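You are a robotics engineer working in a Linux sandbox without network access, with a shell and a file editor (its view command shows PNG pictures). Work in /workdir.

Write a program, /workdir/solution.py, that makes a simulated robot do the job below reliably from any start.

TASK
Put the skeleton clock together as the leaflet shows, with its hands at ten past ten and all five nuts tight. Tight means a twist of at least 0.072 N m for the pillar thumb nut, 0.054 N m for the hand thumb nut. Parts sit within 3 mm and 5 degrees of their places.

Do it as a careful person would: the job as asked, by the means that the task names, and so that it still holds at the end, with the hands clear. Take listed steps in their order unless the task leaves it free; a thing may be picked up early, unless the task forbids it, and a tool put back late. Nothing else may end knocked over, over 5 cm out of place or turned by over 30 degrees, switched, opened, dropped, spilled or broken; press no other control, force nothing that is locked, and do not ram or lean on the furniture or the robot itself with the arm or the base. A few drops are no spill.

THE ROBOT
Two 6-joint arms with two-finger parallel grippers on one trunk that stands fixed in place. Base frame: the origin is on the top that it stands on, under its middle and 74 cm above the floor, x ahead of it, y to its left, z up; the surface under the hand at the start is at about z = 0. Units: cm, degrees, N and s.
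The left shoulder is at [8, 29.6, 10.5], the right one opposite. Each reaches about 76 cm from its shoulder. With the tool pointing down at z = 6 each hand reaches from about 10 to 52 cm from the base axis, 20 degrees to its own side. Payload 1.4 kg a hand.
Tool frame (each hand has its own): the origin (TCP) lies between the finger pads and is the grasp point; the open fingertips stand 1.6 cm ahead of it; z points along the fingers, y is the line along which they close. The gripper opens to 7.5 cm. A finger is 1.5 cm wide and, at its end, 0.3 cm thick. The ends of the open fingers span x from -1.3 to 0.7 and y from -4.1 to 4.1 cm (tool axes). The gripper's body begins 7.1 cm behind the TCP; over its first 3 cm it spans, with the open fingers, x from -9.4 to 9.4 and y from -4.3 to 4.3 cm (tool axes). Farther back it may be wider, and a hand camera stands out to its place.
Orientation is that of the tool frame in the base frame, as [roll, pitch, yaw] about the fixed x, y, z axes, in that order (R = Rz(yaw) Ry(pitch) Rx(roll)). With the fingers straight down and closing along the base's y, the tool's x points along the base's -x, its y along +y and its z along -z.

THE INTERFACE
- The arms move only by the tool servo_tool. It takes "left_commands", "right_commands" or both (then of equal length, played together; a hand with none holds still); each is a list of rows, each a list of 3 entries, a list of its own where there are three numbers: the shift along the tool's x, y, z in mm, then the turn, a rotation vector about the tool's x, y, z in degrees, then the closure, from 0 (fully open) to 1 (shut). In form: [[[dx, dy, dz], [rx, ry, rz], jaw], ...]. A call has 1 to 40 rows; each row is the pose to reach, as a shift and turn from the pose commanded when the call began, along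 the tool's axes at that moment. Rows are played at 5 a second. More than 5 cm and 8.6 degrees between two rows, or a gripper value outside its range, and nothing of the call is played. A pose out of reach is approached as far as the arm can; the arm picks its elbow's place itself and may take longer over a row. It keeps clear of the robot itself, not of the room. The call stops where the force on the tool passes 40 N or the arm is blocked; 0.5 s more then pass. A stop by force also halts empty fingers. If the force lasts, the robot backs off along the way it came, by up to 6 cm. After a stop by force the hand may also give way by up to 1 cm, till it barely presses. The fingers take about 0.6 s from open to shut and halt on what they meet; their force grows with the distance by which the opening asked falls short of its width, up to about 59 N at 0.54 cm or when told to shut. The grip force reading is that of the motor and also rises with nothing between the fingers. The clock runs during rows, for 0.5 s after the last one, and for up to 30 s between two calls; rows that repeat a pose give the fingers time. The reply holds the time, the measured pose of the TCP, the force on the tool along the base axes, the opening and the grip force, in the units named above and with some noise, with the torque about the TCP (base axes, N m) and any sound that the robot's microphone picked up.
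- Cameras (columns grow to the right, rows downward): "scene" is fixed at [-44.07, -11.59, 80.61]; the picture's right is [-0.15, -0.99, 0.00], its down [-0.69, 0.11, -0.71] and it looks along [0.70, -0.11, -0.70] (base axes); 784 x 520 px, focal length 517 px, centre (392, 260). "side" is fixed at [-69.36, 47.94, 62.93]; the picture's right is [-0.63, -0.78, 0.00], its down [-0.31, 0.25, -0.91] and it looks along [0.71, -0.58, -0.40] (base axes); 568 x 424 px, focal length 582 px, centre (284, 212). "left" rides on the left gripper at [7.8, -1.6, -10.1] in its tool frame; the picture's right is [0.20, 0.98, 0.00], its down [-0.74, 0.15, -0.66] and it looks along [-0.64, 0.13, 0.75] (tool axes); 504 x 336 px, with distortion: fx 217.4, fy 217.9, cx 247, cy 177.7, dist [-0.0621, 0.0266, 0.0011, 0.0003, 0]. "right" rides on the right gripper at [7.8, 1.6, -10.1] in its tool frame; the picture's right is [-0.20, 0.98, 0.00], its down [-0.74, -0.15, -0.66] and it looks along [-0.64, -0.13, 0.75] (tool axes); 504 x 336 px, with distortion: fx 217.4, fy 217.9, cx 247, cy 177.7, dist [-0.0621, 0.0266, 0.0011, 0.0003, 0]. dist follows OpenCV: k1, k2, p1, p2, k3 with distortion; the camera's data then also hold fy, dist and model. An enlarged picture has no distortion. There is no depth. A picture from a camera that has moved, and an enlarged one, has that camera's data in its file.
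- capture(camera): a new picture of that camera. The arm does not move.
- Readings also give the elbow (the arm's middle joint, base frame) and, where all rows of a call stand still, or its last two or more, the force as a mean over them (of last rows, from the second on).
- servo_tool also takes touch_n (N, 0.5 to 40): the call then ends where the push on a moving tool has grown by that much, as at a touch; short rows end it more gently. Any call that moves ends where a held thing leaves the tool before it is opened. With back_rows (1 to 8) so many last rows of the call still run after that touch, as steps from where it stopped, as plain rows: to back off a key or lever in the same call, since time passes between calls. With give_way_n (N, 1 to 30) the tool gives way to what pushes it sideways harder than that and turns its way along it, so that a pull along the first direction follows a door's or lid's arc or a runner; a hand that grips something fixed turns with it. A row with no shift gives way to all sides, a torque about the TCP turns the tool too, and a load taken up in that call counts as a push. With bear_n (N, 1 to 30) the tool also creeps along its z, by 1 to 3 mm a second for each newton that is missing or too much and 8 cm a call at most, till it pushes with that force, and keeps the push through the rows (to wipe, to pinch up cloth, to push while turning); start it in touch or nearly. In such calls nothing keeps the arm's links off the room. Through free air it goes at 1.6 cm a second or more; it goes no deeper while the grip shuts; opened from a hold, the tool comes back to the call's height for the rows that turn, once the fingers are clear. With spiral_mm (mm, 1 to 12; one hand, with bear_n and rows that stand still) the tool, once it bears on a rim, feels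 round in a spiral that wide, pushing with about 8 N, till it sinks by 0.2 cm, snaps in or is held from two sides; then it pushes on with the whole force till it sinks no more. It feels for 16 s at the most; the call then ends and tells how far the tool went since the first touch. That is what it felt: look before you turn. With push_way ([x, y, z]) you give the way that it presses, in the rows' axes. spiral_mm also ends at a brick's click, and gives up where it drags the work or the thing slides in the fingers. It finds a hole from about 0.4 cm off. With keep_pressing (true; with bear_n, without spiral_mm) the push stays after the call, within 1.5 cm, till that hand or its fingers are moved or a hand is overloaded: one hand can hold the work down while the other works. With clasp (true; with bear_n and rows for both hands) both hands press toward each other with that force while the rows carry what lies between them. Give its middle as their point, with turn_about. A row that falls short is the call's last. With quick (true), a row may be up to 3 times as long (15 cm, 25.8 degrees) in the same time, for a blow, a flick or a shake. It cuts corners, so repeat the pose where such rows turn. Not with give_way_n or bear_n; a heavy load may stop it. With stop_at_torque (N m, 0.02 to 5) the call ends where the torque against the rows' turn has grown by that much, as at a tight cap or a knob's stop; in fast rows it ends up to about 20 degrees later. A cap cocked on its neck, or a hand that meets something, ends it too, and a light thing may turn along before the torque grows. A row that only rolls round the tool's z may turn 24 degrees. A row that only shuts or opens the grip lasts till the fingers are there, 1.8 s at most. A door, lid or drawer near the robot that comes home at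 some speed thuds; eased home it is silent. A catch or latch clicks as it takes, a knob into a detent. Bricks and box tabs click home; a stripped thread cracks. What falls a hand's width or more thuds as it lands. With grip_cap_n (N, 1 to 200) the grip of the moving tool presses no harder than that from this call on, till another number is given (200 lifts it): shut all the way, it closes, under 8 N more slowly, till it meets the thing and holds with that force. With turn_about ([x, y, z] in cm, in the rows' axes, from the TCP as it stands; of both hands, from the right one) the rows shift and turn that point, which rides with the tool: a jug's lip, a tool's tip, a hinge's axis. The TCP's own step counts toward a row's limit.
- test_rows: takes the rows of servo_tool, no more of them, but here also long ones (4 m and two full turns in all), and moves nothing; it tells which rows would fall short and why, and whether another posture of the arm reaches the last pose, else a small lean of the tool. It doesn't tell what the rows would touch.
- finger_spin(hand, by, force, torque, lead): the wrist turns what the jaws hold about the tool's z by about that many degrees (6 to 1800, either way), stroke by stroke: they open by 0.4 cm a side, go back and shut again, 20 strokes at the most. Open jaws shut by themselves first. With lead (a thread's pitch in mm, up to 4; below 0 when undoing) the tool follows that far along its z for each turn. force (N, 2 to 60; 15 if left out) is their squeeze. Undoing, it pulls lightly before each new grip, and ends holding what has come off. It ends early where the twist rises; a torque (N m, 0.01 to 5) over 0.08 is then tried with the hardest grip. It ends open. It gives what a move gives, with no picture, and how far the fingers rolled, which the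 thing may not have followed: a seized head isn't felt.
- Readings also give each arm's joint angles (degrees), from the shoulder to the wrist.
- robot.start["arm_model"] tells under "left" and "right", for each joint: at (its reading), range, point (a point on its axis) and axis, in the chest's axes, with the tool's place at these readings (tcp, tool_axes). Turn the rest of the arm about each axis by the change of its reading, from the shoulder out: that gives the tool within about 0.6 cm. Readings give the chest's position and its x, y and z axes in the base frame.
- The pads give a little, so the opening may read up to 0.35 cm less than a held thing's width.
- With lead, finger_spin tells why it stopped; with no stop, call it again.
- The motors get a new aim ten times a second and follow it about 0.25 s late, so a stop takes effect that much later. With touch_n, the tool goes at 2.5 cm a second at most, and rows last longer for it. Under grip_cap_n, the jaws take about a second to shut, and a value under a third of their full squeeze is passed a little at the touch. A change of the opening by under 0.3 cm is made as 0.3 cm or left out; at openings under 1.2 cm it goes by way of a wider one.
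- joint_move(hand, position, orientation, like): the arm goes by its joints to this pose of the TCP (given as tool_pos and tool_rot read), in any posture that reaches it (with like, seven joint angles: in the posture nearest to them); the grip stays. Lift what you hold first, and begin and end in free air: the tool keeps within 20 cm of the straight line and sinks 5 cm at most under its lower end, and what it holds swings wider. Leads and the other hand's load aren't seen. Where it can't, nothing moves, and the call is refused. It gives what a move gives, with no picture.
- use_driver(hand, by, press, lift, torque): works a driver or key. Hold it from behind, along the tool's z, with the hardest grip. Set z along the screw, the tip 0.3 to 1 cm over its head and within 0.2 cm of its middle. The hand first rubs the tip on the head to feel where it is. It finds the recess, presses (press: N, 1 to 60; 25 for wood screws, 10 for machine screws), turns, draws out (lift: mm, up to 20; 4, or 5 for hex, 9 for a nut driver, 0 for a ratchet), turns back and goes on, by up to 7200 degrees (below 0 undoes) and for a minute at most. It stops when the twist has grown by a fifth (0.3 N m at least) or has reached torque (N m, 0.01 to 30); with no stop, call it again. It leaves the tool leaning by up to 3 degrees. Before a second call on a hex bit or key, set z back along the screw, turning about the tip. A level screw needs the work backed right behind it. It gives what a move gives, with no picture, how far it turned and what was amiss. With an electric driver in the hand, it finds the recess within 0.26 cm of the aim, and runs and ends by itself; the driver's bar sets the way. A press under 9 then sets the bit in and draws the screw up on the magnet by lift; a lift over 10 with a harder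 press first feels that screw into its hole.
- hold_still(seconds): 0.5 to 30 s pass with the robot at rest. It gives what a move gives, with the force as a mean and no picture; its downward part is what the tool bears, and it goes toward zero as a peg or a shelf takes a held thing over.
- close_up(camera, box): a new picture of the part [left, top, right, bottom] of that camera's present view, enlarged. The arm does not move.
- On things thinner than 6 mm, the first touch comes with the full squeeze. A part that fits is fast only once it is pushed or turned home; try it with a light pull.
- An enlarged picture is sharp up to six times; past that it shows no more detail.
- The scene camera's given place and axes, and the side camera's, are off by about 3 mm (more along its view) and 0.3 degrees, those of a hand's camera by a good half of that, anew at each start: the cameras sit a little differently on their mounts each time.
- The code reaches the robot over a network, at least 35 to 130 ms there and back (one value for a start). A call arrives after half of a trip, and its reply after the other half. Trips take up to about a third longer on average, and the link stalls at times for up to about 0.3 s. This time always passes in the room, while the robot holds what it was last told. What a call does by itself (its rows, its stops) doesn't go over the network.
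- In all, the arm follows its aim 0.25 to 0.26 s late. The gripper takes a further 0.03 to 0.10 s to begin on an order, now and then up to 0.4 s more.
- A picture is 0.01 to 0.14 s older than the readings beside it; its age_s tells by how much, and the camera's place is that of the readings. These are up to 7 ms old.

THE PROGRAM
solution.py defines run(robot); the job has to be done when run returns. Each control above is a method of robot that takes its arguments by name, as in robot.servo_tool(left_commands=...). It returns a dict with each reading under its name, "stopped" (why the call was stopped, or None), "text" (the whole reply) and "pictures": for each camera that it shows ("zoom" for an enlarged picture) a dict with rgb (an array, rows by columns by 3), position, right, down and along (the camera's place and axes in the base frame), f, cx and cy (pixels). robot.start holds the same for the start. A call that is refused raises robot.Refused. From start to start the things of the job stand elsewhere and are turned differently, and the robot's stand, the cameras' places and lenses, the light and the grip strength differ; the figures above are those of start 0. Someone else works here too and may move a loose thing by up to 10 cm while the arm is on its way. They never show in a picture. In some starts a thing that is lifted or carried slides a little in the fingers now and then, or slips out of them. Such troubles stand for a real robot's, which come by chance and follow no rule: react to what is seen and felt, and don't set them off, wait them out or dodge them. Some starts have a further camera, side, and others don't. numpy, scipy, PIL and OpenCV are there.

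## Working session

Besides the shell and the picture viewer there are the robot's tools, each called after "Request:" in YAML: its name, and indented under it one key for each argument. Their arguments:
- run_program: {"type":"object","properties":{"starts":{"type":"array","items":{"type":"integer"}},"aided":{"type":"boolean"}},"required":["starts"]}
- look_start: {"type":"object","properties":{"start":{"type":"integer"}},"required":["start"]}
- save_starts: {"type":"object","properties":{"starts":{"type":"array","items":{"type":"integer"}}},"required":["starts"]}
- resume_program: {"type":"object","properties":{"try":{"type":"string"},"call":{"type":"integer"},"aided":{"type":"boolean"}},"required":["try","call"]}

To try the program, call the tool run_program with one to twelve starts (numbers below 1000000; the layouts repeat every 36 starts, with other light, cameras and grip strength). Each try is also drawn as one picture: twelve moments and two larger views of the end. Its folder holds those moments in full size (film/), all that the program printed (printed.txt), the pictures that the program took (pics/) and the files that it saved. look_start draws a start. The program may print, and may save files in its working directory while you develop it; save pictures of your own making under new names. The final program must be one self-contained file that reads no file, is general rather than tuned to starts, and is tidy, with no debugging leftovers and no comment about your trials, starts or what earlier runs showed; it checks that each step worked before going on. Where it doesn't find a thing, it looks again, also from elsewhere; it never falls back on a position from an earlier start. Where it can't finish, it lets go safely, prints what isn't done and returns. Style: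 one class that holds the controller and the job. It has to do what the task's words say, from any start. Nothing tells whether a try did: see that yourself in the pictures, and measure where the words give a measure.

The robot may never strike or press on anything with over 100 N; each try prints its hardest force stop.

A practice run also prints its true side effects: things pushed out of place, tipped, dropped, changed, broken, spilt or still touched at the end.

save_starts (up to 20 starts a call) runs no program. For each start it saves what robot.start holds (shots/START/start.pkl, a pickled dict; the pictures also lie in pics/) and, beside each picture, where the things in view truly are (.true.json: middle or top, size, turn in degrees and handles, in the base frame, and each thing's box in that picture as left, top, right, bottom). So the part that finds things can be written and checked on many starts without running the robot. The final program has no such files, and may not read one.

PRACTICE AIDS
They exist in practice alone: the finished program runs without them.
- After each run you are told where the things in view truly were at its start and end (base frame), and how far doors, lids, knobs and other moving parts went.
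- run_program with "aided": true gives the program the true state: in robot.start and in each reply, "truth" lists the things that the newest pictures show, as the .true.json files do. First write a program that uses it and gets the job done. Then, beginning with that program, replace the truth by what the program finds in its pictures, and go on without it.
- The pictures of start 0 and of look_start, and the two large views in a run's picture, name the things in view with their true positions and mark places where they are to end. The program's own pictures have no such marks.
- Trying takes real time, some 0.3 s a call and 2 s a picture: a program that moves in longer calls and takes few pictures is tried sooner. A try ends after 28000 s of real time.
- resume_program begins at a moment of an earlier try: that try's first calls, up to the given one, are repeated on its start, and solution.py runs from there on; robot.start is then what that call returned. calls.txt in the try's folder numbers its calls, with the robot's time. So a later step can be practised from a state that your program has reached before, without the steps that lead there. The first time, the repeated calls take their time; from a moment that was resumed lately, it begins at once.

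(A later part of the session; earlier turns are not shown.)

```bash
cd /workdir && cat src/50_control.py
```

```text
# ---------------------------------------------------------------- the controller and the job

PITCHES = np.radians([-58, -51, -44, -35, -25, -12, 0, 8, 16, 24, 32, 39, 44, 48, 51, 58, 65])
SWINGS = np.radians([0, -5, 5, -10, 10])
PLAY = np.radians(0.17)
FLOOR = 5.0
GLARE = 0.06  # bright edges make a held part look this much nearer than it is


class Trouble(Exception):
    """A step did not work out."""


class ClockMaker:
    def __init__(self, robot):
        self.robot, self.reply = robot, robot.start
        self.random = np.random.default_rng(0)
        self.arms = [Arm(name, robot.start) for name in ("left", "right")]
        self.lenses = {name: View(picture) for name, picture in robot.start["pictures"].items()}
        self.board = Thing("backboard", BOARD)
        self.leaflet = Thing("leaflet", LEAFLET)
        self.peg_board = Thing("peg board", PEG_BOARD)
        self.parts = kit()
        self.things = [self.board, self.leaflet, self.peg_board, *self.parts]
        self.walls, self.aimed, self.shunned, self.halt = np.zeros((0, 4)), [], [], ""
        own = block_diag(np.diag(np.radians([1.8, 1.5, 1.5, 3, 2.5, 3]) ** 2), loose(0.17, tilt=0.2), loose(0.3, tilt=0.25))
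        shared = block_diag(np.zeros((12, 12)), loose(1.1, 0.6, 1.0, 2.0))
        self.doubt = block_diag(np.block([[own + shared, shared], [shared, own + shared]]), loose(0.02, tilt=0.02))

    # ------------------------------------------------------------ joint control

    def call(self, control, **arguments):
        try:
            reply = getattr(self.robot, control)(**arguments)
        except self.robot.Refused as refusal:
            raise Trouble(f"a call was refused ({refusal})") from None
        self.reply = {**self.reply, **reply}
        for arm in self.arms:
            if arm.name + "_tool_pos" in reply:
                arm.read, arm.width = arm.solve(arm.stand @ told_pose(reply, arm.name)), reply[arm.name + "_width"]
            if arm.held:
                arm.held.at = arm.tool @ arm.grasp
        return reply

    def take_aim(self, arm):
        """Make the commanded pose a known one: the one the arm is in."""
        arm.aim = arm.mark = arm.read
        with suppress(Trouble):
            self.call("joint_move", hand=arm.name, position=list(self.reply[arm.name + "_tool_pos"]),
                      orientation=list(self.reply[arm.name + "_tool_rot"]))

    def commands(self, arm, rows, opening):
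        steps = inverse(arm.place(arm.aim)) @ arm.place(np.array(rows))
        return {arm.name + "_commands": [[(10 * step[:3, 3]).tolist(), np.degrees(turn_of(step)).tolist(), max(1 - opening / 7.5, 0.0)]
                                         for step in steps]}

    def play(self, arm, aims, **options):
        """Command these read joint angles one row after another; True unless the robot stopped."""
        rows = [arm.aim]
        for aim in aims:
            step = gap(arm.place(rows[-1]), arm.place(aim))
            count = int(max(np.linalg.norm(step[:3]) / 4.6, np.degrees(np.linalg.norm(step[3:])) / 8.0)) + 1
            rows += list(np.linspace(rows[-1], aim, count + 1)[1:])
        for first in range(1, len(rows), 40):
            reply = self.call("servo_tool", **self.commands(arm, rows[first:first + 40], arm.opening), **options)
            arm.aim = rows[first:first + 40][-1]
            halted = self.halt = reply["stopped"] or "short" * ("short" in reply["text"])
            if halted:
                self.take_aim(arm)
            if arm.held and arm.width < arm.held.width - 0.55:
                part, arm.held = arm.held, None
                self.lose(part, "slipped out of the fingers")
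            if halted:
                return False
        return True

    def follow(self, arm, path, **options):
        """Pass one set of joint angles a row, each joint's aim ahead of it by what its friction takes."""
        aims = []
        for read in np.array(path) - arm.offset:
            gain = (read - arm.mark) * arm.way
            turned = gain < -np.radians(0.08)
            arm.way, arm.mark = np.where(turned, -arm.way, arm.way), np.where(turned | (gain > 0), read, arm.mark)
            aims.append(read + np.where(arm.way > 0, arm.band[0], -arm.band[1]))
        arm.goal, arm.landing = arm.place(path[-1]), None
        return self.play(arm, np.clip(aims + aims[-1:], LOWEST - 0.025, HIGHEST + 0.025), **options)

    def paced(self, arm, route, pace):
        """Rows along the route of joint angles, about `pace` cm apart, easing in and out."""
        route = np.array(route)
        tools = arm.place(route)
        lengths = [max(np.linalg.norm(g[:3]), 28 * np.linalg.norm(g[3:]), 20 * np.abs(b - a).max(), 1e-6)
                   for g, a, b in zip(map(gap, tools, tools[1:]), route, route[1:])]
        marks = np.concatenate([[0], np.cumsum(lengths)])
        count = int(marks[-1] / pace) + 3
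        speeds = np.minimum(np.minimum(np.arange(1, count + 1) / 3, np.arange(count, 0, -1) / 3), 1)
        places = np.cumsum(speeds) / speeds.sum() * marks[-1]
        return list(np.stack([np.interp(places, marks, joint) for joint in route.T], 1))

    def line(self, arm, start, goal):
        """Joint angles along the straight way between two tool poses, as far as the arm reaches."""
        step = gap(start, goal)
        shares = np.linspace(0, 1, int(np.linalg.norm(step[:3]) / 0.5) + 2)
        route = arm.solve(np.array([nudged(start, share * step) for share in shares]))
        return route[:max(np.argmin([*(arm.slack(route) > -1.0), False]), 1)]

    def glide(self, arm, goal, pace=0.5, **options):
        """Go on in a straight line from the last goal."""
        return self.follow(arm, self.paced(arm, np.repeat(self.line(arm, arm.goal, goal), 2, 0), pace), **options)

    def stroke(self, arm, goal, rise=2.5):
        """Come down to the pose with every joint turning one way, so that friction holds each back repeatably."""
        if arm.landing is not None:
            short = np.clip((arm.landing - arm.read) * arm.way, -0.012, 0.012)
            arm.band = np.clip(arm.band + 0.8 * short * [arm.way > 0, arm.way < 0], -0.005, 0.04)
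        route = self.line(arm, goal, shifted(goal, UP * rise))[::-1]
        if len(route) < 3:
            return self.glide(arm, goal)
        way = np.where(route[-1] - route[-3] > -2e-4, 1, -1)
        extra = -way * np.maximum(np.radians([0.8, 1.1, 1.1, 1.4, 1.4, 1.4]) - way * (route[-1] - route[0]), 0)
        top = route[0] + extra
        rows = self.paced(arm, [arm.joints, top], 1.5) + [top]
        for left, aside in zip((0.97, 0.84, 0.68, 0.52, 0.36, 0.24, 0.12, 0), (0.9, 0.6, 0.3, 0.1, 0, 0, 0, 0)):
            rows.append([np.interp(1 - left, np.linspace(0, 1, len(route)), joint) for joint in route.T] + aside * extra)
        arm.mark = arm.read
        if not self.follow(arm, rows):
            raise Trouble("the arm was stopped on its way down")
        arm.landing = route[-1] - arm.offset

    def set_jaws(self, arm, opening, **options):
        """Open or shut the fingers, with the joints' aims in the middle of their friction so that none creeps."""
        arm.opening = min(opening, 7.5)
        self.play(arm, [arm.read + (arm.band[0] - arm.band[1]) / 2] * (2 if opening else 4), **options)

    def grip(self, arm, part, force):
        """Shut the fingers; True if they press on something as wide as the part."""
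        self.set_jaws(arm, 0.0, grip_cap_n=force)
        if self.reply[arm.name + "_finger_force"] < force / 2:
            self.set_jaws(arm, 0.0)
        self.say("width", arm.width, self.reply[arm.name + "_finger_force"])
        return -0.45 < arm.width - part.width < 0.3

    # ------------------------------------------------------------ keeping clear

    def bodies(self, skip=()):
        """Shape and pose of the known things and of the robot, but for those in `skip`."""
        found = [(thing.solid, thing.at) for thing in self.things if thing.at is not None and thing not in skip]
        found += [(REST_OF_BENCH, self.leaflet.at)] * (self.leaflet.at is not None)
        found += [(Balls(*arm.balls(arm.joints, arm.width)), np.eye(4)) for arm in self.arms if arm not in skip]
        return found + [(ARM_BASE, pose(arm.base * [1, 1, 0])) for arm in self.arms] + [(CAMERA_POST, np.eye(4))]

    def clearance(self, arm, joints, width, floor=0.0, skip=(), laden=False):
        """For each set of joint angles, the least gap between the arm and anything else, up to 4 cm."""
        centres, radii = arm.balls(joints, width)
        own = np.linalg.norm(centres[:, :5, None] - centres[:, None, -5:], axis=3) - radii[:5, None] - radii[-5:]
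        if laden and arm.held:
            load = carry(arm.place(joints) @ arm.grasp, arm.held.points)
            centres, radii = np.concatenate([load, centres], 1), np.concatenate([np.zeros(load.shape[1]), radii])
        radii = np.broadcast_to(radii, centres.shape[:2])
        room = np.minimum(centres[..., 2] - radii - floor, (centres @ self.walls[:, :3].T + self.walls[:, 3]).min(2, initial=99) - radii)
        low, high = centres.min((0, 1)) - 12, centres.max((0, 1)) + 12
        for body, at in self.bodies([arm, arm.held, *skip]):
            middle = carry(at, body.middle)
            if np.linalg.norm(np.clip(middle, low, high) - middle) < body.radius:
                near = ((centres - middle) ** 2).sum(2) < (radii + body.radius + 6.5) ** 2
                near[:, -10:] &= body is not ARM_BASE
                wary = 0.4 if body is CAMERA_POST or body is ARM_BASE else 2.5 * isinstance(body, Balls)
                if near.any():
                    room[near] = np.minimum(room[near], body.distance(carry(inverse(at), centres[near])) - radii[near] - wary)
        return np.min([room.min(1), own.min((1, 2)), np.minimum(self.keep_out(arm, joints, width) + 1.8, 4.0)], 0)

    def keep_out(self, arm, joints, width):
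        """How far the hand, placed as the arm's readings have it, stays out of the room that the robot keeps round its fixed parts."""
        centres, radii = arm.balls(joints - arm.offset, width)
        big = np.flatnonzero((radii[:-10] > 0.5) | (radii[:-10] < 0.16))
        points = carry(inverse(arm.stand), centres[:, big]).reshape(-1, 3)
        room = np.min([CAMERA_POST.distance(points) - 1.5, *(KEPT_CLEAR.distance(points - a.base * [1, 1, 0]) for a in self.arms)], 0)
        return (room.reshape(len(joints), -1) - radii[big]).min(1)

    def allows(self, arm, tool, opening):
        """Whether the robot, by its own test, lets the arm go from where it is down to that tool pose."""
        above, low = (arm.solve(shifted(tool, UP * rise)) - arm.offset for rise in (3, -0.15))
        rows = [*np.linspace(arm.aim, above, 13)[1:], *np.linspace(above, low, 4)[1:]]
        with suppress(Trouble):
            text = self.call("test_rows", **self.commands(arm, rows, opening))["text"]
            return not re.search(rf"short: row [\d, ]*{len(rows)}", text)

    def route(self, arm, goal, margin):
        """Joint angles that lead to the goal clear of everything (two trees grown toward each other)."""
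        ends = np.array([arm.joints, goal])
        width = max(arm.width, arm.opening)
        spare = self.clearance(arm, ends, width, FLOOR, laden=True) - 0.25
        scale = np.array([40, 40, 35, 25, 20, 10.0])

        def free(a, b):
            way = np.linspace(a, b, int(np.linalg.norm((b - a) * scale) / 1.5) + 2)
            away = np.linalg.norm((way[:, None] - ends) * scale, axis=2)
            need = np.minimum((spare + 0.12 * away).min(1), margin)
            return all((self.clearance(arm, way[part], width, FLOOR, laden=True) > need[part]).all()
                       for part in (slice(2, None, 5), slice(None)) if len(way[part]))

        trees, path = [[(ends[0], None)], [(ends[1], None)]], list(ends) if free(*ends) else None
        for turn in range(1500):
            if path:
                break
            near = ends[0] + self.random.uniform() * (ends[1] - ends[0]) if turn % 3 else ends[turn % 2]
            sample = near + self.random.normal(size=6) * np.array([0.3, 0.3, 0.3, 0.35, 0.25, 0.3]) * self.random.uniform(0.2, 1 + turn / 150)
            sample = np.clip(sample, LOWEST + arm.offset + 0.02, HIGHEST + arm.offset - 0.02)
            joined = []
            for tree in trees:
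                node = min(tree, key=lambda n: np.linalg.norm((n[0] - sample) * scale))
                if free(node[0], sample):
                    tree.append((sample, node))
                    joined.append(tree[-1])
            if len(joined) == 2:
                halves = [[], []]
                for half, node in zip(halves, joined):
                    while node:
                        half.append(node[0])
                        node = node[1]
                path = halves[0][::-1] + halves[1][1:]
        if not path:
            raise Trouble("no free way for the arm")
        for _ in range(12 * (len(path) > 2)):
            i, j = sorted(self.random.choice(len(path) - 1, 2))
            a, b = (path[k] + self.random.uniform() * (path[k + 1] - path[k]) for k in (i, j))
            if i < j and free(a, b):
                path = path[:i + 1] + [a, b] + path[j + 1:]
        return path

    def travel(self, arm, goal, margin=2.0):
        """Go round everything to these joint angles; if stopped, back off and take a wider way."""
        for wider in (0, 1.0, 1.8):
            rows = self.paced(arm, self.route(arm, goal, min(margin + wider, 3.9)), 2.2 if arm.held else 3.2)
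            arm.mark = arm.read
            if self.follow(arm, rows):
                return
            passed = np.abs(np.array(rows) - arm.joints).max(1).argmin()
            arm.mark = arm.read
            self.follow(arm, self.paced(arm, [arm.joints, *rows[max(passed - 3, 0):passed + 1][::-1]], 2.0))
        raise Trouble("the arm was stopped on its way")

    def get_to(self, arm, goal, margin=2.0):
        """Clear the way and go to these joint angles; False if the arm doesn't get there."""
        try:
            self.make_way(arm, goal)
            self.travel(arm, goal, margin)
        except Trouble as trouble:
            self.say("TROUBLE on the way", trouble)
            return False
        return True

    def other(self, arm):
        return self.arms[1 - self.arms.index(arm)]

    def apart(self, arm, joints, other_joints):
        """For each set of joint angles, the least gap between the arm and the other one at those."""
        centres, radii = arm.balls(joints, arm.width)
        body = Balls(*self.other(arm).balls(other_joints, self.other(arm).width))
        return (body.distance(centres.reshape(-1, 3)).reshape(centres.shape[:2]) - radii).min(1)

    def park(self, arm, goals=()):
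        """Fold the arm up, turned outward as far as there is room, and clear of the other arm's next joint angles."""
        folds, yaws = [(-22, 5), (-35, 5), (20, -45), (-58, 25), (42, -62)], [60, 45, 80, 30, 100, 15, 0, -15, -40]
        poses = np.radians([[np.sign(arm.base[1]) * yaw, *fold, -15, 0, 0] for fold in folds for yaw in yaws])
        merit = self.clearance(arm, poses, arm.width, FLOOR)
        for goal in goals:
            merit = np.minimum(merit, self.apart(arm, poses, goal) / 2.5)
        merit -= np.add.outer([0, 0.02, 0.5, 0.5, 0.6], 0.04 * np.arange(len(yaws))).ravel()
        goal = poses[np.argmax(merit + 0.5 * (np.abs(poses - arm.joints).max(1) < 0.1))]
        if np.abs(goal - arm.joints).max() > 0.1:
            self.travel(arm, goal, 3.0)

    def park_both(self):
        for arm in self.arms:
            with suppress(Trouble):
                self.park(arm)

    def make_way(self, arm, *goals):
        """Park the other arm clear of these joint angles."""
        self.park(self.other(arm), goals)
        if goals and self.apart(arm, np.array(goals), self.other(arm).joints).min() < 1.3:
            raise Trouble("the other arm is in the way")
```

```bash
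cd /workdir && cat src/60_look.py; cat tmp/t5.py tmp/t6.py tmp/d1.py tmp/k5.py
```

```text
    # ------------------------------------------------------------ looking

    def lens(self, camera):
        """The whole field of a fixed camera (by name) or of an arm's."""
        if not isinstance(camera, Arm):
            return self.lenses[camera]
        self.lenses[camera.name].frame = camera.camera(camera.joints)
        return self.lenses[camera.name]

    def shoot(self, camera, box=(0, 0, 1, 1), skip=()):
        """A picture of that part of the camera's field, with what may hide things in it."""
        lens, arm = self.lens(camera), camera if isinstance(camera, Arm) else None
        reply = self.call("close_up", camera=arm.name if arm else camera, box=(box * np.tile(lens.size, 2)).tolist())
        view = View(reply["pictures"]["zoom"], lens.frame)
        if arm:
            arm.read = arm.solve(arm.stand @ view.told @ inverse(arm.mount))
            view.frame = arm.camera(arm.joints)
        view.hidden = self.bodies([arm, *skip]) + ([(fingers(arm.width), arm.tool)] if arm else [])
        return view

    def snap(self, camera, points, skip=(), margin=0.5):
        """An enlarged picture of these points."""
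        lens = self.lens(camera)
        places = np.clip(lens.project(points) / lens.size, 0, 1)
        low, high = places.min(0), places.max(0)
        half = np.clip(((high - low) / 2 + margin * lens.scale(np.mean(points, 0)) / lens.size).max(), 1 / 12, 0.5)
        middle = np.clip((low + high) / 2, half, 1 - half)
        return self.shoot(camera, np.clip([*(middle - half), *(middle + half)], 0, 1), skip)

    def slope_of(self, arm, at):
        """How a pose that the arm's camera tells depends on what is being learnt, and its covariance from the joints' play."""
        slope, first, sway = np.zeros((6, 42)), 18 * self.arms.index(arm), arm.sway(arm.joints, at)
        slope[:, first:first + 18] = sway
        return slope, PLAY ** 2 * sway[:, :6] @ sway[:, :6].T

    def doubt_of(self, arm, at):
        slope, play = self.slope_of(arm, at)
        return slope @ self.doubt @ slope.T + play

    def learn(self, miss, slope, noise):
        """A Kalman step for both arms' joint offsets, camera mounts and stands and for the backboard's pose."""
        gain = self.doubt @ slope.T @ np.linalg.inv(slope @ self.doubt @ slope.T + noise)
        step = gain @ miss
        for arm, (offset, shift, stand) in zip(self.arms, step[:36].reshape(2, 3, 6)):
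            arm.offset, arm.shift, arm.stand = arm.offset + offset, arm.shift + shift, nudged(np.eye(4), stand) @ arm.stand
        self.doubt = self.doubt - gain @ slope @ self.doubt
        self.place_board(nudged(self.board.at, step[36:]))

    def place_board(self, at):
        for part in self.parts:
            if part.seated:
                part.at = at @ inverse(self.board.at) @ part.at
        self.board.at = at

    def find(self, view, solid, at, spread, turns=(0.0,), pivot=None):
        """The best fit (pose, covariance, share of edges found) near a pose that is known as `spread` says.

        The search starts from these turns about the pivot's z axis, or else about the upright.
        """
        pivot = pose(carry(at, solid.middle)) if pivot is None else pivot
        reach = 3 * np.sqrt(np.linalg.eigvalsh(spread[:3, :3])[-1])
        guesses = [at]
        if reach > 0.45:
            grain = min(max(solid.radius / 25, 0.06), 0.25)
            turned = [pivot @ pose(axes=rz(turn)) @ inverse(pivot) @ at for turn in turns]
            guesses = [guess for _, guess in slide(view, solid, turned, reach, grain=grain)]
            reach = 0.25 + 0.07 * solid.radius * (reach > 2)
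        fits = [fit([view], solid, guess, spread, max(reach, 0.2), mean=at) for guess in guesses]
        best = max(fits, key=lambda f: f[2], default=(at, spread, 0.0))
        turn = self.read_dial(view, best[0]) if solid is DIAL else 0.0
        return fit([view], solid, best[0] @ pose(axes=rz(turn)), spread, 0.15) if abs(turn) > 0.04 else best

    def read_dial(self, view, at):
        """How much farther the dial is turned than this pose has it, by its numerals; 0 if they can't be read."""
        points = carry(at, DIAL_RING.reshape(-1, 3))
        pixels = view.project(points)
        seen = (view.inside(pixels) & unhidden(view.frame[:3, 3], points, view.hidden, -0.2)).reshape(DIAL_INK.shape)
        tones = np.tile(view.sample(pixels.reshape(*DIAL_INK.shape, 2))[..., 0], 3)
        ink = cv2.morphologyEx(tones, cv2.MORPH_BLACKHAT, np.ones((7, 7)))
        ink = (ink / (cv2.blur(cv2.dilate(ink.max(0)[None], np.ones((1, 31))), (15, 1)) + 0.1))[:, 360:720]
        ink = (ink - (ink * seen).sum() / (seen.sum() + 1)) * seen
        match = np.fft.irfft(np.fft.rfft(ink) * np.conj(np.fft.rfft(DIAL_INK))).sum(0)
        return wrap(np.radians(match.argmax())) * (match.max() > 0.35 * np.linalg.norm(ink) * np.linalg.norm(DIAL_INK))

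    def see_fingers(self, arm):
        """Learn how the camera sits from where it sees the fingertips."""
        solid = fingers(arm.width)
        view = self.snap(arm, carry(arm.tool, [(x, y, z) for x, z in ((0, 1.5), (-2, -2)) for y in (-2.5, 2.5)]))
        view.hidden = []
        seen, spread, found = self.find(view, solid, arm.tool, loose(0.2, tilt=0.4))
        if found > 0.4:
            slope = self.slope_of(arm, seen)[0] * (np.arange(42) % 18 // 6 == 1)
            self.learn(gap(seen, arm.tool), slope, 2 * spread + loose(0.02, tilt=1.0))
        return found

    def see_board(self, arm):
        """The backboard's pose as the arm's camera sees it from here, or None; the calibration learns from it."""
        slope, play = self.slope_of(arm, self.board.at)
        slope[:, 36:] = -np.eye(6)
        spread = slope @ self.doubt @ slope.T + play + loose(0.06, tilt=0.1, turn=0.4)
        dial = [part for part in self.parts if part.solid is DIAL and part.seated]
        solid, turns = BOARD_WITH_DIAL if dial else BOARD, int(33 * np.sqrt(spread[5, 5]))
        view = self.snap(arm, carry(self.board.at, BOARD.corners), [self.board, *dial], 3 * np.sqrt(spread.diagonal()[:3].max()))
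        seen, spread, found = self.find(view, solid, self.board.at, spread, 0.07 * np.arange(-turns, turns + 1))
        self.note("board", view, solid, seen, found, gap(self.board.at, seen))
        if found < 0.45:
            return None
        first = 18 * self.arms.index(arm)
        self.doubt[36:, 36:] += loose(0.015, 0, 0, 0.07)
        self.doubt[first:first + 6, first:first + 6] += np.eye(6) * np.radians(0.02) ** 2
        self.learn(gap(seen, self.board.at), slope, 4 * spread + loose(0.02, tilt=0.08) + play)
        return arm.camera(arm.joints) @ inverse(view.frame) @ seen

    def outlooks(self, arm, target, distance, count, margin=3.0, floor=FLOOR):
        """Joint angles, well apart, from which the arm's camera sees the target from about that far."""
        n = 3000
        joints = self.random.uniform(LOWEST + 0.08, HIGHEST - 0.08, (n, 6))
        toward = np.arctan2(*(target - arm.base)[1::-1])
        joints[:, 0], joints[:, 1], joints[:, 4:] = toward + joints[:, 0] / 4, self.random.uniform(-0.6, 1.0, n), joints[:, 4:] * [0.35, 0.45]
        joints[:, 2:4] = self.random.uniform([-1.0, -1.2], [0.8, -0.12], (n, 2))
        cameras = arm.camera(joints)
        local = np.einsum("nji,nj->ni", cameras[:, :3, :3], target - cameras[:, :3, 3])
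        away = np.linalg.norm(local, axis=1)
        steep = (cameras[:, 2, 3] - target[2]) / away
        cost = 3 * np.abs(np.log(away / distance)) + 4 * np.maximum(0.7 - steep, 0) + 0.3 * np.abs(joints - arm.joints).max(1)
        good = (np.abs(local[:, 0]) < 0.55 * local[:, 2]) & (np.abs(local[:, 1] + 0.3 * local[:, 2]) < 0.17 * local[:, 2]) & (arm.slack(joints) > 3)
        good &= arm.place(joints)[:, 2, 3] > floor + margin + TIP
        order = np.flatnonzero(good)[np.argsort(cost[good])][:80]
        if len(order):
            order = order[self.clearance(arm, joints[order], arm.width, FLOOR, laden=True) > margin]
        chosen = []
        for _ in range(min(count, len(order))):
            apart = np.min([np.linalg.norm(joints[order] - other, axis=1) for other in chosen] or [0 * order], 0)
            chosen.append(joints[order[np.argmax(1.5 * apart - cost[order])]])
        return chosen

    def visits(self, target, distance, floor=FLOOR):
        """Take the arms, the nearer one first, to places from which they see the target; yields the arm at each."""
        for arm in sorted(self.arms, key=lambda arm: np.linalg.norm(arm.base - target)):
            self.make_way(arm)
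            for joints in self.outlooks(arm, target, distance, 2, floor=floor):
                if self.get_to(arm, joints):
                    yield arm

    def calibrate(self, arm):
        """Learn the arm's errors and its camera's place from views of the backboard."""
        self.set_jaws(arm, 3.0)
        views = [joints for away in (27, 40) for joints in self.outlooks(arm, self.board.at[:3, 3] + 3 * UP, away, 4, margin=3.9)]
        for i, joints in enumerate(views):
            if self.get_to(arm, joints, 3.5 if i == 0 else 2.5):
                if i < 2:
                    self.see_fingers(arm)
                self.see_board(arm)

    def watch_board(self, arm):
        """As see_board, but looking ever wider if the backboard has been moved."""
        for slack in (0, 0.7, 4.0):
            self.doubt[36:, 36:] += loose(slack, 0, 0, 6 * slack)
            seen = self.see_board(arm)
            if seen is not None:
                return seen
        self.board.sure = False
        raise Trouble("the backboard is not where it was")

    def see_part(self, arm, part, afresh=False):
        """Look at a loose part where it is believed to be; `afresh` also asks whether it leans or lies."""
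        solid, spread = part.solid, part.spread + self.doubt_of(arm, part.at)
        view = self.snap(arm, carry(part.at, solid.corners), [part], 0.3 + 3 * np.sqrt(spread.diagonal()[:3].max()))
        seen, known, found = self.find(view, solid, part.at, spread, SWINGS if spread[5, 5] > 0.08 ** 2 else (0,))
        score = support(view, solid, seen)
        if afresh and score < 0.5:
            for other, _, at, _ in self.recognise(view, view.project(carry(part.at, part.points)), [solid], False):
                if other > max(score, 0.3):
                    score, seen, known = other, at, solid.leeway(at, 0.3, 0.3) / 4
        self.note(part.name, view, solid, seen, (found, score), gap(part.at, seen))
        if score < 0.22 + 0.1 * afresh and found < 0.5:
            self.lose(part, "is not where it was")
        part.at, part.spread = solid.squared(seen), known + loose(0.03, tilt=0.2)

    def see_held(self, arm, slack=0.1):
        """Look how the held part sits in the fingers, more widely if it seems to have slid; False if it isn't seen."""
        part, pads, fits = arm.held, arm.tool @ pose((0, 0, 1)), []
        view = self.snap(arm, carry(part.at, part.solid.corners), [part], 0.8)
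        for slid, tipped, turns in ((slack, 0.3 * slack, 0), (0.3, 0.12, 0), (0.4, 0.3, 4)):
            spread = passed_on(np.diag([slid, 0.03, slid, 0.012, tipped, 0.2 * slid * part.keyed + 1e-3]) ** 2, pads, part.at)
            seen, _, found = self.find(view, part.solid, part.at, spread, 0.13 * np.arange(-turns, turns + 1), pads @ pose(axes=rx(np.pi / 2)))
            fits.append((found - 0.04 * len(fits), seen))
            if max(f[0] for f in fits) > part.likeness - 0.06 * len(fits):
                break
        found, seen = max(fits, key=lambda f: f[0])
        self.note("held", view, part.solid, seen, (found, len(fits)), gap(part.at, seen))
        if found > 0.3:
            part.at, part.likeness, arm.grasp = seen, found, inverse(arm.tool) @ seen
        return found > 0.3

    def see_seated(self, arm, part, board, height=0.0):
        """How far the part on its pin is from its seat, in the board's axes."""
        seat = board @ part.seat
        view = self.snap(arm, carry(seat, part.solid.corners), [part], 0.8)
        spread = loose(0.03, 0.16, 3.0 if part.solid is MINUTE_HAND else 0.5, 6 * part.keyed)
        seen, _, found = self.find(view, part.solid, shifted(seat, UP * height), spread, SWINGS if part.keyed else (0,))
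        self.note("seated", view, part.solid, seen, (found, support(view, part.solid, seen)), gap(seat, seen))
        return gap(part.seat, inverse(board) @ seen) if found > 0.36 else None

    def lose(self, part, why):
        """Forget where the part is, but for the place round which to search."""
        part.near, part.at, part.seated = part.at[:3, 3] * [1, 1, 0], None, False
        raise Trouble(f"the {part.name} {why}")

    def note(self, *_):
        pass
exec(open('/workdir/dev/fake.py').read())
os.makedirs('/workdir/tmp/w',exist_ok=True); os.chdir('/workdir/tmp/w')
s=int(sys.argv[1])
st=pickle.load(open(f'/workdir/shots/{s}/start.pkl','rb')); st['truth']=allth[s]; c=Dev(Fake(st))
c.find_room(); c.find_peg_board(['scene'])
for a in c.arms: c.park(a)
for a in c.arms: c.calibrate(a); c.park(a)
n=[0]; old=c.scan
def scan(*a):
    n[0]+=1
    if n[0]>2: raise KeyError
    return old(*a)
c.scan=scan
try: c.search(c.parts)
except KeyError: pass
c.cheat(); c.place_walls()
def find(view,solid,at,spread,*a): return at,spread/4+loose(.01,tilt=.1),.9
for p in c.parts: p.sure=True
c.find=find; st0=c.stroke
def stroke(a,*k):
    a.band*=0; a.landing=None; st0(a,*k)
c.stroke=stroke; c.recognise=lambda *a:[]
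for p in c.parts[:7]:
    c.robot.grip=p.width
    c.keep()
    if p.twist:
        for k in range(2):
            try: c.advance(p)
            except Trouble as e: print('T',e); c.recover()
    else: c.fit_part(p)
p=c.parts[10]; c.robot.grip=p.width; a,h,at=c.plan(p); c.make_way(a); c.pick(a,p,h); c.recover()
try: c.find_board_again()
except Trouble as e: print(e)
exec(open('/workdir/dev/fake.py').read())
os.makedirs('/workdir/tmp/w',exist_ok=True); os.chdir('/workdir/tmp/w')
s=int(sys.argv[1])
st=pickle.load(open(f'/workdir/shots/{s}/start.pkl','rb')); st['truth']=allth[s]; c=Dev(Fake(st))
def survey():
    for a in c.arms: c.take_aim(a)
    c.cheat(); c.place_walls(); c.park_both()
    for p in c.parts: p.sure=True
    for p in c.parts[:-1]: p.at=c.board.at@p.seat; p.spread=loose(.1); p.seated=p.tight=True
    c.parts[-1].at=pose(c.free_spots(c.parts[-1])[0]); c.parts[-1].spread=loose(.1); c.parts[-1].tight=True; c.robot.grip=1.3
c.survey=survey
def find(view,solid,at,spread,*a): return at,spread/4+loose(.01,tilt=.1),.9
c.find=find; st0=c.stroke
def stroke(a,*k):
    a.band*=0; a.landing=None; st0(a,*k)
c.stroke=stroke; c.recognise=lambda *a:[]
fp=c.fit_part
c.fit_part=lambda p: None if p.done else fp(p)
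c.work()
exec(open('/workdir/dev/off.py').read())
import glob
def last(run,s,call):
    fs=sorted(glob.glob(f'runs/{run}_start{s}/state_*.pkl'),key=lambda f:int(f.split('_')[-1][:-4]))
    return state([f for f in fs if int(f.split('_')[-1][:-4])<=call][-1])
def why(c,p):
    tools,cost,pitch=c.holds(p,lean(p.at)>40); at=p.at
    print(p.name,at[:3,3],'lean',lean(at),'dir',at[:3,2],'sunk',c.sunk(carry(at,p.solid.corners)))
    room=np.min([c.leeroom(p,shifted(tools,r*at[2,:3]),e) for r,e in((.45,2),(.45,1.2),(1.2,2),(2.2,2))],0)
    sunk=c.sunk(carry(at,p.solid.corners)); at=shifted(at,UP*np.clip(sunk,-.4*(sunk>-1),.8))
    for a in c.arms:
        T=at@tools; J=a.solve(np.stack([shifted(T,UP*r) for r in(0,1.5,3)])); sl=a.slack(J).min(0)
        out=[]
        for i,j in np.argwhere((sl>-3)&np.isfinite(cost)):
            cs,r=a.balls(J[0,i,j],p.width+2); tab=(cs[:,2]-1.25*r).min()
            rm=c.clearance(a,J[:,i,j],p.width+2,-.9,[p]+c.arms).min()
            near=min(((b.distance(carry(inverse(t),cs[:-10]))-r[:-10]).min(),k) for k,(b,t) in enumerate(c.bodies([p]+c.arms)))
            out.append((min(sl[i,j]-1,(tab+.1)*3,rm-.15,(room[i,j]-.1)*5),np.degrees(pitch[i,0]),j*15,sl[i,j],tab,rm,room[i,j],*near,*np.degrees(J[0,i,j])))
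        print(a.name); [print('  ',np.array(o).round(1)) for o in sorted(out,reverse=True)[:5]]
if __name__=='__main__':
  for s,call,name in((24,272,'barrel'),(0,585,'minute hand')):
    c=last('038',s,call); p=[p for p in c.parts if p.name==name][0]
    d=pickle.load(open(f'runs/038_start{s}/o/{call:04d}.pkl','rb')); p.at=d['at']; why(c,p)
    m=c.plan(p,p.solid.squared(p.at)); print('PLAN',m and (m[0].name,m[2][:3,3],lean(m[1]@pose(axes=FLIP)),np.degrees(m[0].solve(p.at@m[1])),c.keep_out(m[0],m[0].solve(p.at@m[1])[None],3)))
exec(open('/workdir/tmp/d1.py').read().split("if __name__")[0])
c=last('040',13,260)
for n in (257,292,299,306,319,331):
    d=pickle.load(open(f'runs/040_start13/o/{n:04d}.pkl','rb')); l,r=c.arms
    (a,ra),(b,rb)=l.balls(d['joints'][0],3),r.balls(d['joints'][1],3)
    g=cdist(a,b)-ra[:,None]-rb; i,j=np.unravel_index(g.argmin(),g.shape); print(n,np.degrees(d['joints']).round(),g.min().round(1),i-len(a),j-len(b),a[i],b[j])
print(d['at'],lean(d['at']))
c=last('040',32,170); p=c.parts[1]; p.at=p.solid.squared(pickle.load(open('runs/040_start32/o/0325.pkl','rb'))['at']); why(c,p)
```

```bash
cd /workdir && cat src/65_search.py src/40_arm.py
```

```text
    # ------------------------------------------------------------ searching

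    def find_big(self, thing, face, places, yaws, turns, cameras):
        """Look for a big thing at these places with one camera after another; True if it is found."""
        best, thing.at = 0.55, None
        for camera in cameras:
            for guess in hunt([self.shoot(camera)], face, places, yaws, 4):
                doubt = self.doubt_of(camera, guess) if isinstance(camera, Arm) else loose(0.7, 0.05, 0.1, 0.5)
                view = self.snap(camera, carry(guess, face), [thing], 6)
                at, _, found = self.find(view, thing.solid, guess, doubt + loose(1.5, 0.1, 0.3, 10), turns)
                seen, view.hidden = len(visible_edges(view, thing.solid, at)[0]), []
                found *= min(2 * seen / max(len(visible_edges(view, thing.solid, at)[0]), 150), 1)
                self.note(thing.name, view, thing.solid, at, found, gap(guess, at))
                if found > best:
                    best, thing.spread = found, doubt
                    thing.at = pose(view.on_level(view.project(at[:3, 3])), rz(heading(at)))
                if best > 0.7:
                    return True
        return thing.at is not None

    def find_room(self):
        """Find the backboard and the leaflet, which tells where the walls are, with the arms drawn in."""
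        fixed = [name for name in ("scene", "side") if name in self.lenses]
        yaws = [arm.joints[0] for arm in self.arms]
        for inward in (0, 0.6, 0.3, 0.9):
            for arm, yaw in zip(self.arms, yaws):
                with suppress(Trouble):
                    self.travel(arm, np.array([yaw - np.sign(arm.base[1]) * inward, -0.17, -0.3, -0.35, 0, 0]))
            cameras = fixed + self.arms * (inward > 0)
            if self.board.at is None:
                self.find_big(self.board, BOARD_FACE, lattice(-10, 76, -76, 76, 2), YAWS[:12], YAWS, cameras)
            if self.board.at is not None:
                places = lattice(-56, 56, -56, 56, 2)
                places = places[np.abs(np.linalg.norm(places, axis=1) - 36) < 20] + self.board.at[:3, 3]
                if self.find_big(self.leaflet, LEAFLET_FACE, places, np.radians(np.arange(-180, 1, 7.5)), [0], cameras):
                    return self.place_walls()
        raise Trouble("the backboard and the leaflet were not found")

    def place_walls(self):
        """One wall is behind the leaflet; the other is taken to be as near as the things on the bench allow."""
        back = inverse(self.leaflet.at)
        places = [arm.base for arm in self.arms] + [thing.at[:3, 3] for thing in self.things if thing.at is not None]
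        self.walls = np.array([[0, -1, 0, 10.5], [-1, 0, 0, max(carry(back, places)[:, 0].max() + 10, 52)]]) @ back

    def bench(self, places):
        """How far these places lie inside the part of the bench where the kit may be."""
        back = inverse(self.leaflet.at)
        x, y, _ = np.moveaxis(carry(back, places), -1, 0)
        return np.min([64 - np.abs(x), 6 - y, y - min(carry(back, arm.base)[1] for arm in self.arms) + 10], 0)

    def sunk(self, corners):
        """How far a thing with these corners has to rise to rest on the table or the peg board."""
        peg_board = self.peg_board.at
        raised = peg_board is not None and PEG_BOARD.distance(carry(inverse(peg_board), corners) * [1, 1, 0] + UP / 2) < 0
        return (raised - corners[:, 2]).max()

    def rest(self, solid, axes, view, pixel):
        """The pose in which the solid, so turned, rests with its middle at that pixel."""
        corners, height = (solid.corners - solid.middle) @ axes.T, 1.0
        for _ in range(3):
            height += self.sunk(corners + view.on_level(pixel, height))
        return pose(view.on_level(pixel, height) - axes @ solid.middle, axes)

    def recognise(self, view, pixels, solids, upright):
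        """Sightings (score, solid, pose, eye) of these solids, upright or else tipped, among the edges at these pixels."""
        low, high = pixels.min(0), pixels.max(0)
        size = np.linalg.norm(high - low) / view.scale(view.on_level((low + high) / 2, 1))
        cells = tuple(np.clip(pixels, 0, view.size - 1).astype(int).T[::-1])
        sightings = []
        for solid in (solid for solid in solids if size > 1.2 * solid.radius - 0.5):
            guesses = [self.rest(solid, axes, view, (low + high) / 2) for axes in solid.stances(upright)]
            reach = 0.5 + max(size / 5, size / 2 - solid.radius)
            for match, guess in slide(view, solid, guesses, reach, 3, grain=0.06 + solid.radius / 40):
                guess = self.rest(solid, guess[:3, :3], view, view.project(carry(guess, solid.middle)))
                if match < 0.15:
                    break
                elif upright:
                    at = fit([view], solid, guess, solid.leeway(guess, 0.6, 0.3), 0.2 + solid.radius / 20)[0]
                else:
                    at = self.find(view, solid, guess, solid.leeway(guess, 0.3, 0.3), SWINGS)[0]
                within, around = (cover(view, [(solid, at)], 1, grow)[cells].sum() for grow in (0.25, 1.3))
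                score = support(view, solid, at) * min(exposed(view, solid, at) + 0.2, 1) - 0.4 * (1 - within / (around + 1))
                if score > 0.2:
                    at = at @ pose(axes=rz(self.read_dial(view, at))) if solid is DIAL else at
                    sightings.append((score - 0.04 * (not upright), solid, at, view.frame[:3, 3]))
        return sightings

    def bare(self, arm, joints, points, grow):
        """Which points on the bench the arm's camera sees clear of the robot and of the known things."""
        eye, (centres, radii) = arm.camera(joints)[:3, 3], arm.balls(joints, arm.width)
        apart = np.linalg.norm(centres - eye, axis=1) > radii + 1
        own = [(fingers(arm.width), arm.place(joints)), (Balls(centres[apart], radii[apart]), np.eye(4))]
        return unhidden(eye, points, own, -0.3) & unhidden(eye, points, self.bodies([arm, self.peg_board]), -grow)

    def in_sight(self, arm, joints, cells):
        """Which cells of the table the arm's camera sees well with these joint angles."""
        lens = self.lenses[arm.name]
        lens.frame = arm.camera(joints)
        way = lens.frame[:3, 3] - cells
        good = lens.inside(lens.project(cells), 18) & (np.linalg.norm(way, axis=1) < np.minimum(58, way[:, 2] / 0.6))
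        for step in ((1.5, 0, 0), (-1.5, 0, 0), (0, 1.5, 0), (0, -1.5, 0)):
            good[good] = self.bare(arm, joints, cells[good] + step, 0.8)
        return good

    def next_look(self, cells, weights):
        """The arm and the joint angles from which most of the unseen cells can be seen, and their weight."""
        options = [(0.0, None, None)]
        for target in cells[self.random.choice(len(cells), 5, p=weights / weights.sum())]:
            for arm in self.arms:
                for joints in self.outlooks(arm, target, 42, 4, floor=9):
                    options.append((weights[self.in_sight(arm, joints, cells)].sum(), arm, joints))
        return max(options, key=lambda o: o[0])

    def see_big(self, arm, thing, face):
        """Bring the belief about a big thing into line with what the arm's camera shows of it."""
        if exposed(self.lens(arm), thing.solid, thing.at) > 0.2:
            view = self.snap(arm, carry(thing.at, face), [thing], 2)
            at, _, found = self.find(view, thing.solid, thing.at, loose(0.5, 0.15, 0.4, 1.5))
            self.note(thing.name, view, thing.solid, at, support(view, thing.solid, at), gap(thing.at, at))
            if support(view, thing.solid, at) > 0.45:
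                thing.at = at

    def patches(self, arm):
        """Groups of points on the bench where the arm's camera shows edges that nothing known explains."""
        marks = np.zeros((800, 800), np.uint8)
        for u, v in ((0, 0), (0.48, 0), (0, 0.48), (0.48, 0.48)):
            view = self.shoot(arm, (u, v, u + 0.52, v + 0.52), [self.peg_board])
            busy = view.busy().astype(np.uint8)
            if self.peg_board.at is not None:
                for point in carry(self.peg_board.at, PEG_BOARD.outline(carry(inverse(self.peg_board.at), view.frame[:3, 3]), 0.2)[0]):
                    if view.inside(view.project(point), -10):
                        cv2.circle(busy, view.project(point).round().astype(int), int(0.25 * view.scale(point)) + 2, 0, -1)
            points = view.on_level(np.argwhere(busy)[:, ::-1], 0.5)
            marks[tuple(np.clip(points[:, :2] * 4 + 400, 0, 799).astype(int).T)] = 1
            self.quad(view, arm)
        cells = np.argwhere(marks)
        points = np.column_stack([(cells - 399.5) / 4, np.full(len(cells), 0.5)])
        good = (self.bench(points) > 0) & (np.linalg.norm(points - view.frame[:3, 3], axis=1) < 62)
        good[good] = self.bare(arm, arm.joints, points[good], 0.8)
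        marks[tuple(cells[~good].T)] = 0
        labels = cv2.connectedComponents(cv2.dilate(marks, np.ones((4, 4))))[1][tuple(cells.T)] * good
        groups = [points[labels == label] for label in set(labels) - {0}]
        return [g for g in groups if len(g) >= 12 and np.ptp(g, axis=0).max() < 24 and np.linalg.eigvalsh(np.cov(g.T))[1] > 0.22 ** 2]

    def scan(self, arm):
        """Enlarged pictures, with the pixels of its edges, of each unknown thing that the arm's camera shows."""
        if exposed(self.lens(arm), BOARD, self.board.at) > 0.8:
            self.see_board(arm)
        if self.peg_board.at is None:
            self.find_peg_board([arm])
        else:
            self.see_big(arm, self.peg_board, PEG_FACE)
        self.see_big(arm, self.leaflet, LEAFLET_FACE)
        for points in self.patches(arm):
            view = self.snap(arm, points, [self.peg_board], 2.0)
            self.blob(view, points)
            yield view, view.project(points)

    def find_peg_board(self, cameras):
        places = lattice(-30, 80, -80, 80, 2)
        apart = np.minimum(*(t.solid.distance(carry(inverse(t.at), places + UP)) for t in (self.board, self.leaflet)))
        places = places[(self.bench(places) > 6) & (apart > 8)]
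        self.find_big(self.peg_board, PEG_FACE, places, YAWS[:6], np.add.outer([0, np.pi / 2], [0, -0.12, 0.12]).ravel(), cameras)

    def allot(self, parts, sightings, least):
        """Give each part the best sighting that scores at least this and isn't taken; the kinds left without one."""
        for part in parts:
            part.at = None
        for score, solid, at, eye in sorted(sightings, key=lambda s: -s[0]):
            part = next((part for part in parts if part.at is None and part.solid is solid), None)
            if part is None or score <= least:
                continue
            middle, points = carry(at, solid.middle), carry(at, [solid.middle, *part.points])
            ray = unit(middle - eye)
            if all(other.solid.distance(carry(inverse(other.at), points)).min() > 0.3
                   and np.linalg.norm(np.cross(carry(other.at, other.solid.middle) - eye, ray)) > 1.5
                   for other in parts if other.at is not None):
                part.at, part.sure = solid.squared(at), score > 0.42 and lean(at) < 6
                part.spread = solid.leeway(at, 0.45, 0.15) + block_diag(np.outer(ray, ray) * (0.4 / ray[2]) ** 2, np.zeros((3, 3)))
        return list(dict.fromkeys(part.solid for part in parts if part.at is None))

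    def search(self, parts, near=None):
        """Look over the bench with the hand cameras till these parts are found, first round the place `near`."""
        cells = lattice(-40, 90, -90, 90, 3)
        cells = cells[(self.bench(cells) > 0) & (cells @ self.walls[0, :3] + self.walls[0, 3] > 0)]
        sightings, puzzles = [], []
        missing = solids = self.allot(parts, sightings, 1)
        for sure, fair in ((0.45, 0.34), (0.55, 0.3), (0.55, 0.25)):
            weights = np.ones(len(cells)) if near is None else 1 + 30 * np.exp(-((cells - near) ** 2).sum(1) / 12 ** 2)
            for count in range(14):
                gain, arm, joints = self.next_look(cells, weights)
                self.set_jaws(arm, 0.5)
                if not self.get_to(arm, joints):
                    continue
                weights = weights * np.where(self.in_sight(arm, joints, cells), 1e-3, 1)
                self.say("look", arm.name, gain, weights.sum(), np.degrees(joints))
                for view, pixels in self.scan(arm):
                    found = self.recognise(view, pixels, solids, True)
                    self.say("  found", [(next(p.name for p in parts if p.solid is s[1]), round(float(s[0]), 2), s[2][:2, 3].round().tolist()) for s in sorted(found, key=lambda s: -s[0])[:2]])
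                    sightings += found
                    puzzles += [(view.slim(), pixels)] * all(score < 0.6 for score, *_ in found)
                missing, last = self.allot(parts, sightings, sure), gain < 4 or count == 13
                while puzzles and missing and (last or len(missing) < 3):
                    found = self.recognise(*puzzles.pop(), missing, False)
                    self.say("  tipped", [(next(p.name for p in parts if p.solid is s[1]), round(float(s[0]), 2), s[2][:2, 3].round().tolist(), round(lean(s[2]))) for s in sorted(found, key=lambda s: -s[0])[:2]])
                    sightings += found
                if not self.allot(parts, sightings, sure) or last:
                    break
            if not self.allot(parts, sightings, fair):
                break
        self.place_walls()


# ---------------------------------------------------------------- the arms

FLIP = np.diag([-1.0, 1.0, -1.0])
UPPER_ARM, FOREARM, WRIST, REACH = 26.4, np.array([24.5, 0, 6.0]), 7.4, np.array([-4.4, 0, -16.625])
LOWEST, HIGHEST = np.radians([[-145, -86, -74, -170, -86, -116], [145, 116, 83, -3.5, 86, 116]])
TIP = 1.55


def fingers(width):
    """Both fingers at that opening, in the tool's frame."""
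    blocks = []
    for side in (1, -1):
        tip, knee, root = [[(x, side * (width / 2 + y), z) for x, y in ((0.66, inner), (0.66, outer), (far, outer), (far, inner))]
                           for z, inner, outer, far in ((1.46, 0, 0.26, -0.54), (-1.18, 0.08, 0.73, -2.85), (-5.6, 0.38, 2.57, -6.86))]
        blocks.append(block(tip + knee, "robot", [(tip[1], knee[1], 1), (tip[3], knee[3], 1), (tip[0], tip[3], 1), (tip[0], tip[1], 1)]))
        blocks.append(block(knee + root, "robot", [(knee[1], root[1], 1), (knee[3], np.add(knee[3], root[3]) / 2, 1)]))
    return Solid([], blocks)


def gripper_balls(width, camera):
    """Spheres (x, y, z, radius) that fill the gripper, in the tool's frame."""
    balls = [(-4.4, 0, -12, 3.2), (-4.4, 0, -16.5, 3.2), (8.5, camera[1], -11.5, 2.0),
             (5, camera[1], -12.5, 1.3), (1.5, camera[1], -12.5, 1.3)]
    for x in (-8.3, -5.7, -3.1, -0.6):
        balls += [(x, y, -8.5, 1.6) for y in (-3, 0, 3)] + [(x, side * (width / 2 + 1.2), -6.6, 1.5) for side in (1, 0, -1)]
    for z in (1.45, 1.0, 0.5, 0.0, -0.6, -1.2, -1.9, -2.7, -3.6, -4.7):
        r = np.interp(-z, [-1.45, 1.2, 5.6], [0.15, 0.37, 1.25])
        far = np.interp(-z, [-1.6, 3.8, 5.6], [-0.6, -5.5, -9.5]) + r
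        balls += [(x, side * (width / 2 + r), z, r) for side in (1, -1) for x in (0.66 - r, (0.66 - r + far) / 2, far)]
    return np.array(balls)


def pinch(low, pitch, yaw, side=0.0, deep=1.0):
    """Tool poses that take hold of an upright axis, with the lowest corner of the fingertips at that height.

    In a `deep` hold, pitched fingers have the axis run through that corner rather than between the corners.
    """
    across = 0.06 + 0.5 * deep * np.clip(pitch / 0.9, -1, 1)
    height = low + np.abs((np.where(pitch > 0, 0.66, -0.54) - across) * np.sin(pitch))
    tips = pose(np.multiply.outer(height, UP), rz(yaw) @ ry(-pitch) @ FLIP)
    return tips @ pose(np.stack(np.broadcast_arrays(-across, side, -TIP), -1))


def any_pinches(solid):
    """The ways to pinch the solid's tubes across and its discs by the rim: each a width and tool poses in its frame."""
    ways, pitch = [], np.radians(np.arange(7.5, 360, 15))[:, None]
    for x, y, low, high, radius, *_ in solid.tubes:
        for height in np.linspace(low, high, int(high - low) + 3)[1:-1] if 0.4 < radius < 2.6 and x == y == 0 else ():
            tools = pose(UP * height, rz(YAWS) @ ry(-pitch) @ FLIP) @ pose((-0.06, 0, 0.3 - TIP))
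            ways.append((2 * radius, tools.reshape(-1, 4, 4)))
        if 0.1 < high - low < 0.4 and radius > 1.3:
            tools = pose(axes=rz(YAWS)) @ pose((radius - 0.25, 0, (low + high) / 2))
            tools = tools @ pose(axes=rx(np.pi / 2) @ ry(np.radians([-130, -110, -90, -70, -50])))[:, None]
            tools = (tools @ pose(axes=rz(np.array([0, np.pi])))[:, None, None]) @ pose((-0.06, 0, 0.4 - TIP))
            ways.append((high - low, tools.reshape(-1, 4, 4)))
    return ways


class Arm:
    """One arm's geometry and state. Joint angles are true ones, unless they are called read or aimed."""

    def __init__(self, name, start):
        self.name = name
        self.base = np.array(start["arm_model"][name]["point"][0]) * [1, 1, 0] + np.array(start["chest position"]) * UP
        self.offset, self.shift, self.stand = np.zeros(6), np.zeros(6), np.eye(4)
        self.mount = inverse(told_pose(start, name)) @ View(start["pictures"][name]).told
        self.band = np.radians([[0.25, 0.9, 0.7, 0.7, 0.6, 0.65], [0.25, 1.15, 1.3, 0.6, 0.6, 0.65]])
        self.read = self.aim = self.mark = self.solve(told_pose(start, name))
        self.way = np.ones(6)
        self.width = self.opening = min(start[name + "_width"], 7.5)
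        self.held = self.grasp = self.origin = self.goal = self.landing = None

    @property
    def joints(self):
        return self.read + self.offset

    @property
    def tool(self):
        return self.place(self.joints)

    def camera(self, joints):
        return self.place(joints) @ nudged(self.mount, self.shift)

    def sway(self, joints, at):
        """How a pose that is tied to the camera moves with each joint, the camera's mount and the arm's stand."""
        seen = inverse(self.camera(joints)) @ at
        cameras = [*self.camera(joints + 1e-4 * np.eye(6)),
                   *(self.place(joints) @ nudged(self.mount, self.shift + step) for step in 1e-4 * np.eye(6)),
                   *(nudged(np.eye(4), step) @ self.camera(joints) for step in 1e-4 * np.eye(6))]
        return np.array([gap(at, camera @ seen) for camera in cameras]).T / 1e-4

    def links(self, joints):
        """Shoulder, elbow, end of the forearm, the wrist's frame before its roll, and the tool's pose."""
        yaw, (upper, fore, wrist) = self.stand[:3, :3] @ rz(joints[..., 0]), np.moveaxis(np.cumsum(joints[..., 1:4], -1), -1, 0)
        shoulder = carry(self.stand, self.base) + 2 * yaw[..., 0]
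        elbow = shoulder + UPPER_ARM * (yaw @ ry(upper))[..., 2]
        end = elbow + yaw @ ry(fore) @ FOREARM
        axes = yaw @ ry(wrist)
        hand = pose(end - WRIST * axes[..., 2], axes @ rx(joints[..., 4]))
        axes = hand[..., :3, :3] @ rz(joints[..., 5])
        return shoulder, elbow, end, hand, pose(hand[..., :3, 3] + axes @ REACH, axes @ FLIP)

    def place(self, joints):
        return self.links(joints)[-1]

    def solve(self, tool):
        """The joint angles for tool poses; NaN where they are out of reach."""
        tool = inverse(self.stand) @ tool
        axes = tool[..., :3, :3] @ FLIP
        x, y, z = np.moveaxis(tool[..., :3, 3] - axes @ REACH - self.base, -1, 0)
        yaw = np.arctan2(y, x)
        m = rz(-yaw) @ axes
        pitch = np.arctan2(m[..., 0, 2], m[..., 2, 2])
        out, up, fore = np.hypot(x, y) - 2 + WRIST * np.sin(pitch), z + WRIST * np.cos(pitch), np.linalg.norm(FOREARM)
        bend = (out ** 2 + up ** 2 - UPPER_ARM ** 2 - fore ** 2) / (2 * UPPER_ARM * fore)
        bend = np.arccos(np.where(np.abs(bend) <= 1.1, np.clip(bend, -1, 1), np.nan))
        upper = np.arctan2(out, up) - np.arctan2(fore * np.sin(bend), UPPER_ARM + fore * np.cos(bend))
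        elbow = bend - np.arctan2(FOREARM[0], FOREARM[2])
        return np.stack([yaw, upper, elbow, pitch - upper - elbow, -np.arcsin(np.clip(m[..., 1, 2], -1, 1)),
                         np.arctan2(m[..., 1, 0], m[..., 1, 1])], -1)

    def slack(self, joints):
        """How far (degrees) the nearest joint is from its end; negative beyond it."""
        read = joints - self.offset
        room = np.minimum(read - LOWEST, HIGHEST - read).min(-1)
        return np.degrees(np.nan_to_num(room, nan=-1.0))

    def balls(self, joints, width):
        """Centres and radii of spheres that fill the arm; the gripper's come first."""
        shoulder, elbow, end, hand, tool = self.links(joints)
        grip = gripper_balls(width, self.mount[:3, 3])
        wrist = carry(hand, [(0, 0, 0), (5.3, 0, 0), (2.5, 4, 6), (2.5, -4, 6)])
        limbs = np.stack([a + (b - a) * share for a, b in ((end, elbow), (elbow, shoulder))
                          for share in np.arange(5) / 5], -2)
        return (np.concatenate([carry(tool, grip[:, :3]), wrist, limbs], -2),
                np.concatenate([grip[:, 3], [3.5, 3.7, 4, 4], [4.5] * 5, [6, 5.5, 4.5, 4.5, 4.5]]))


def told_pose(reply, name):
    return pose(reply[name + "_tool_pos"], Rotation.from_euler("xyz", reply[name + "_tool_rot"], degrees=True).as_matrix())
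```

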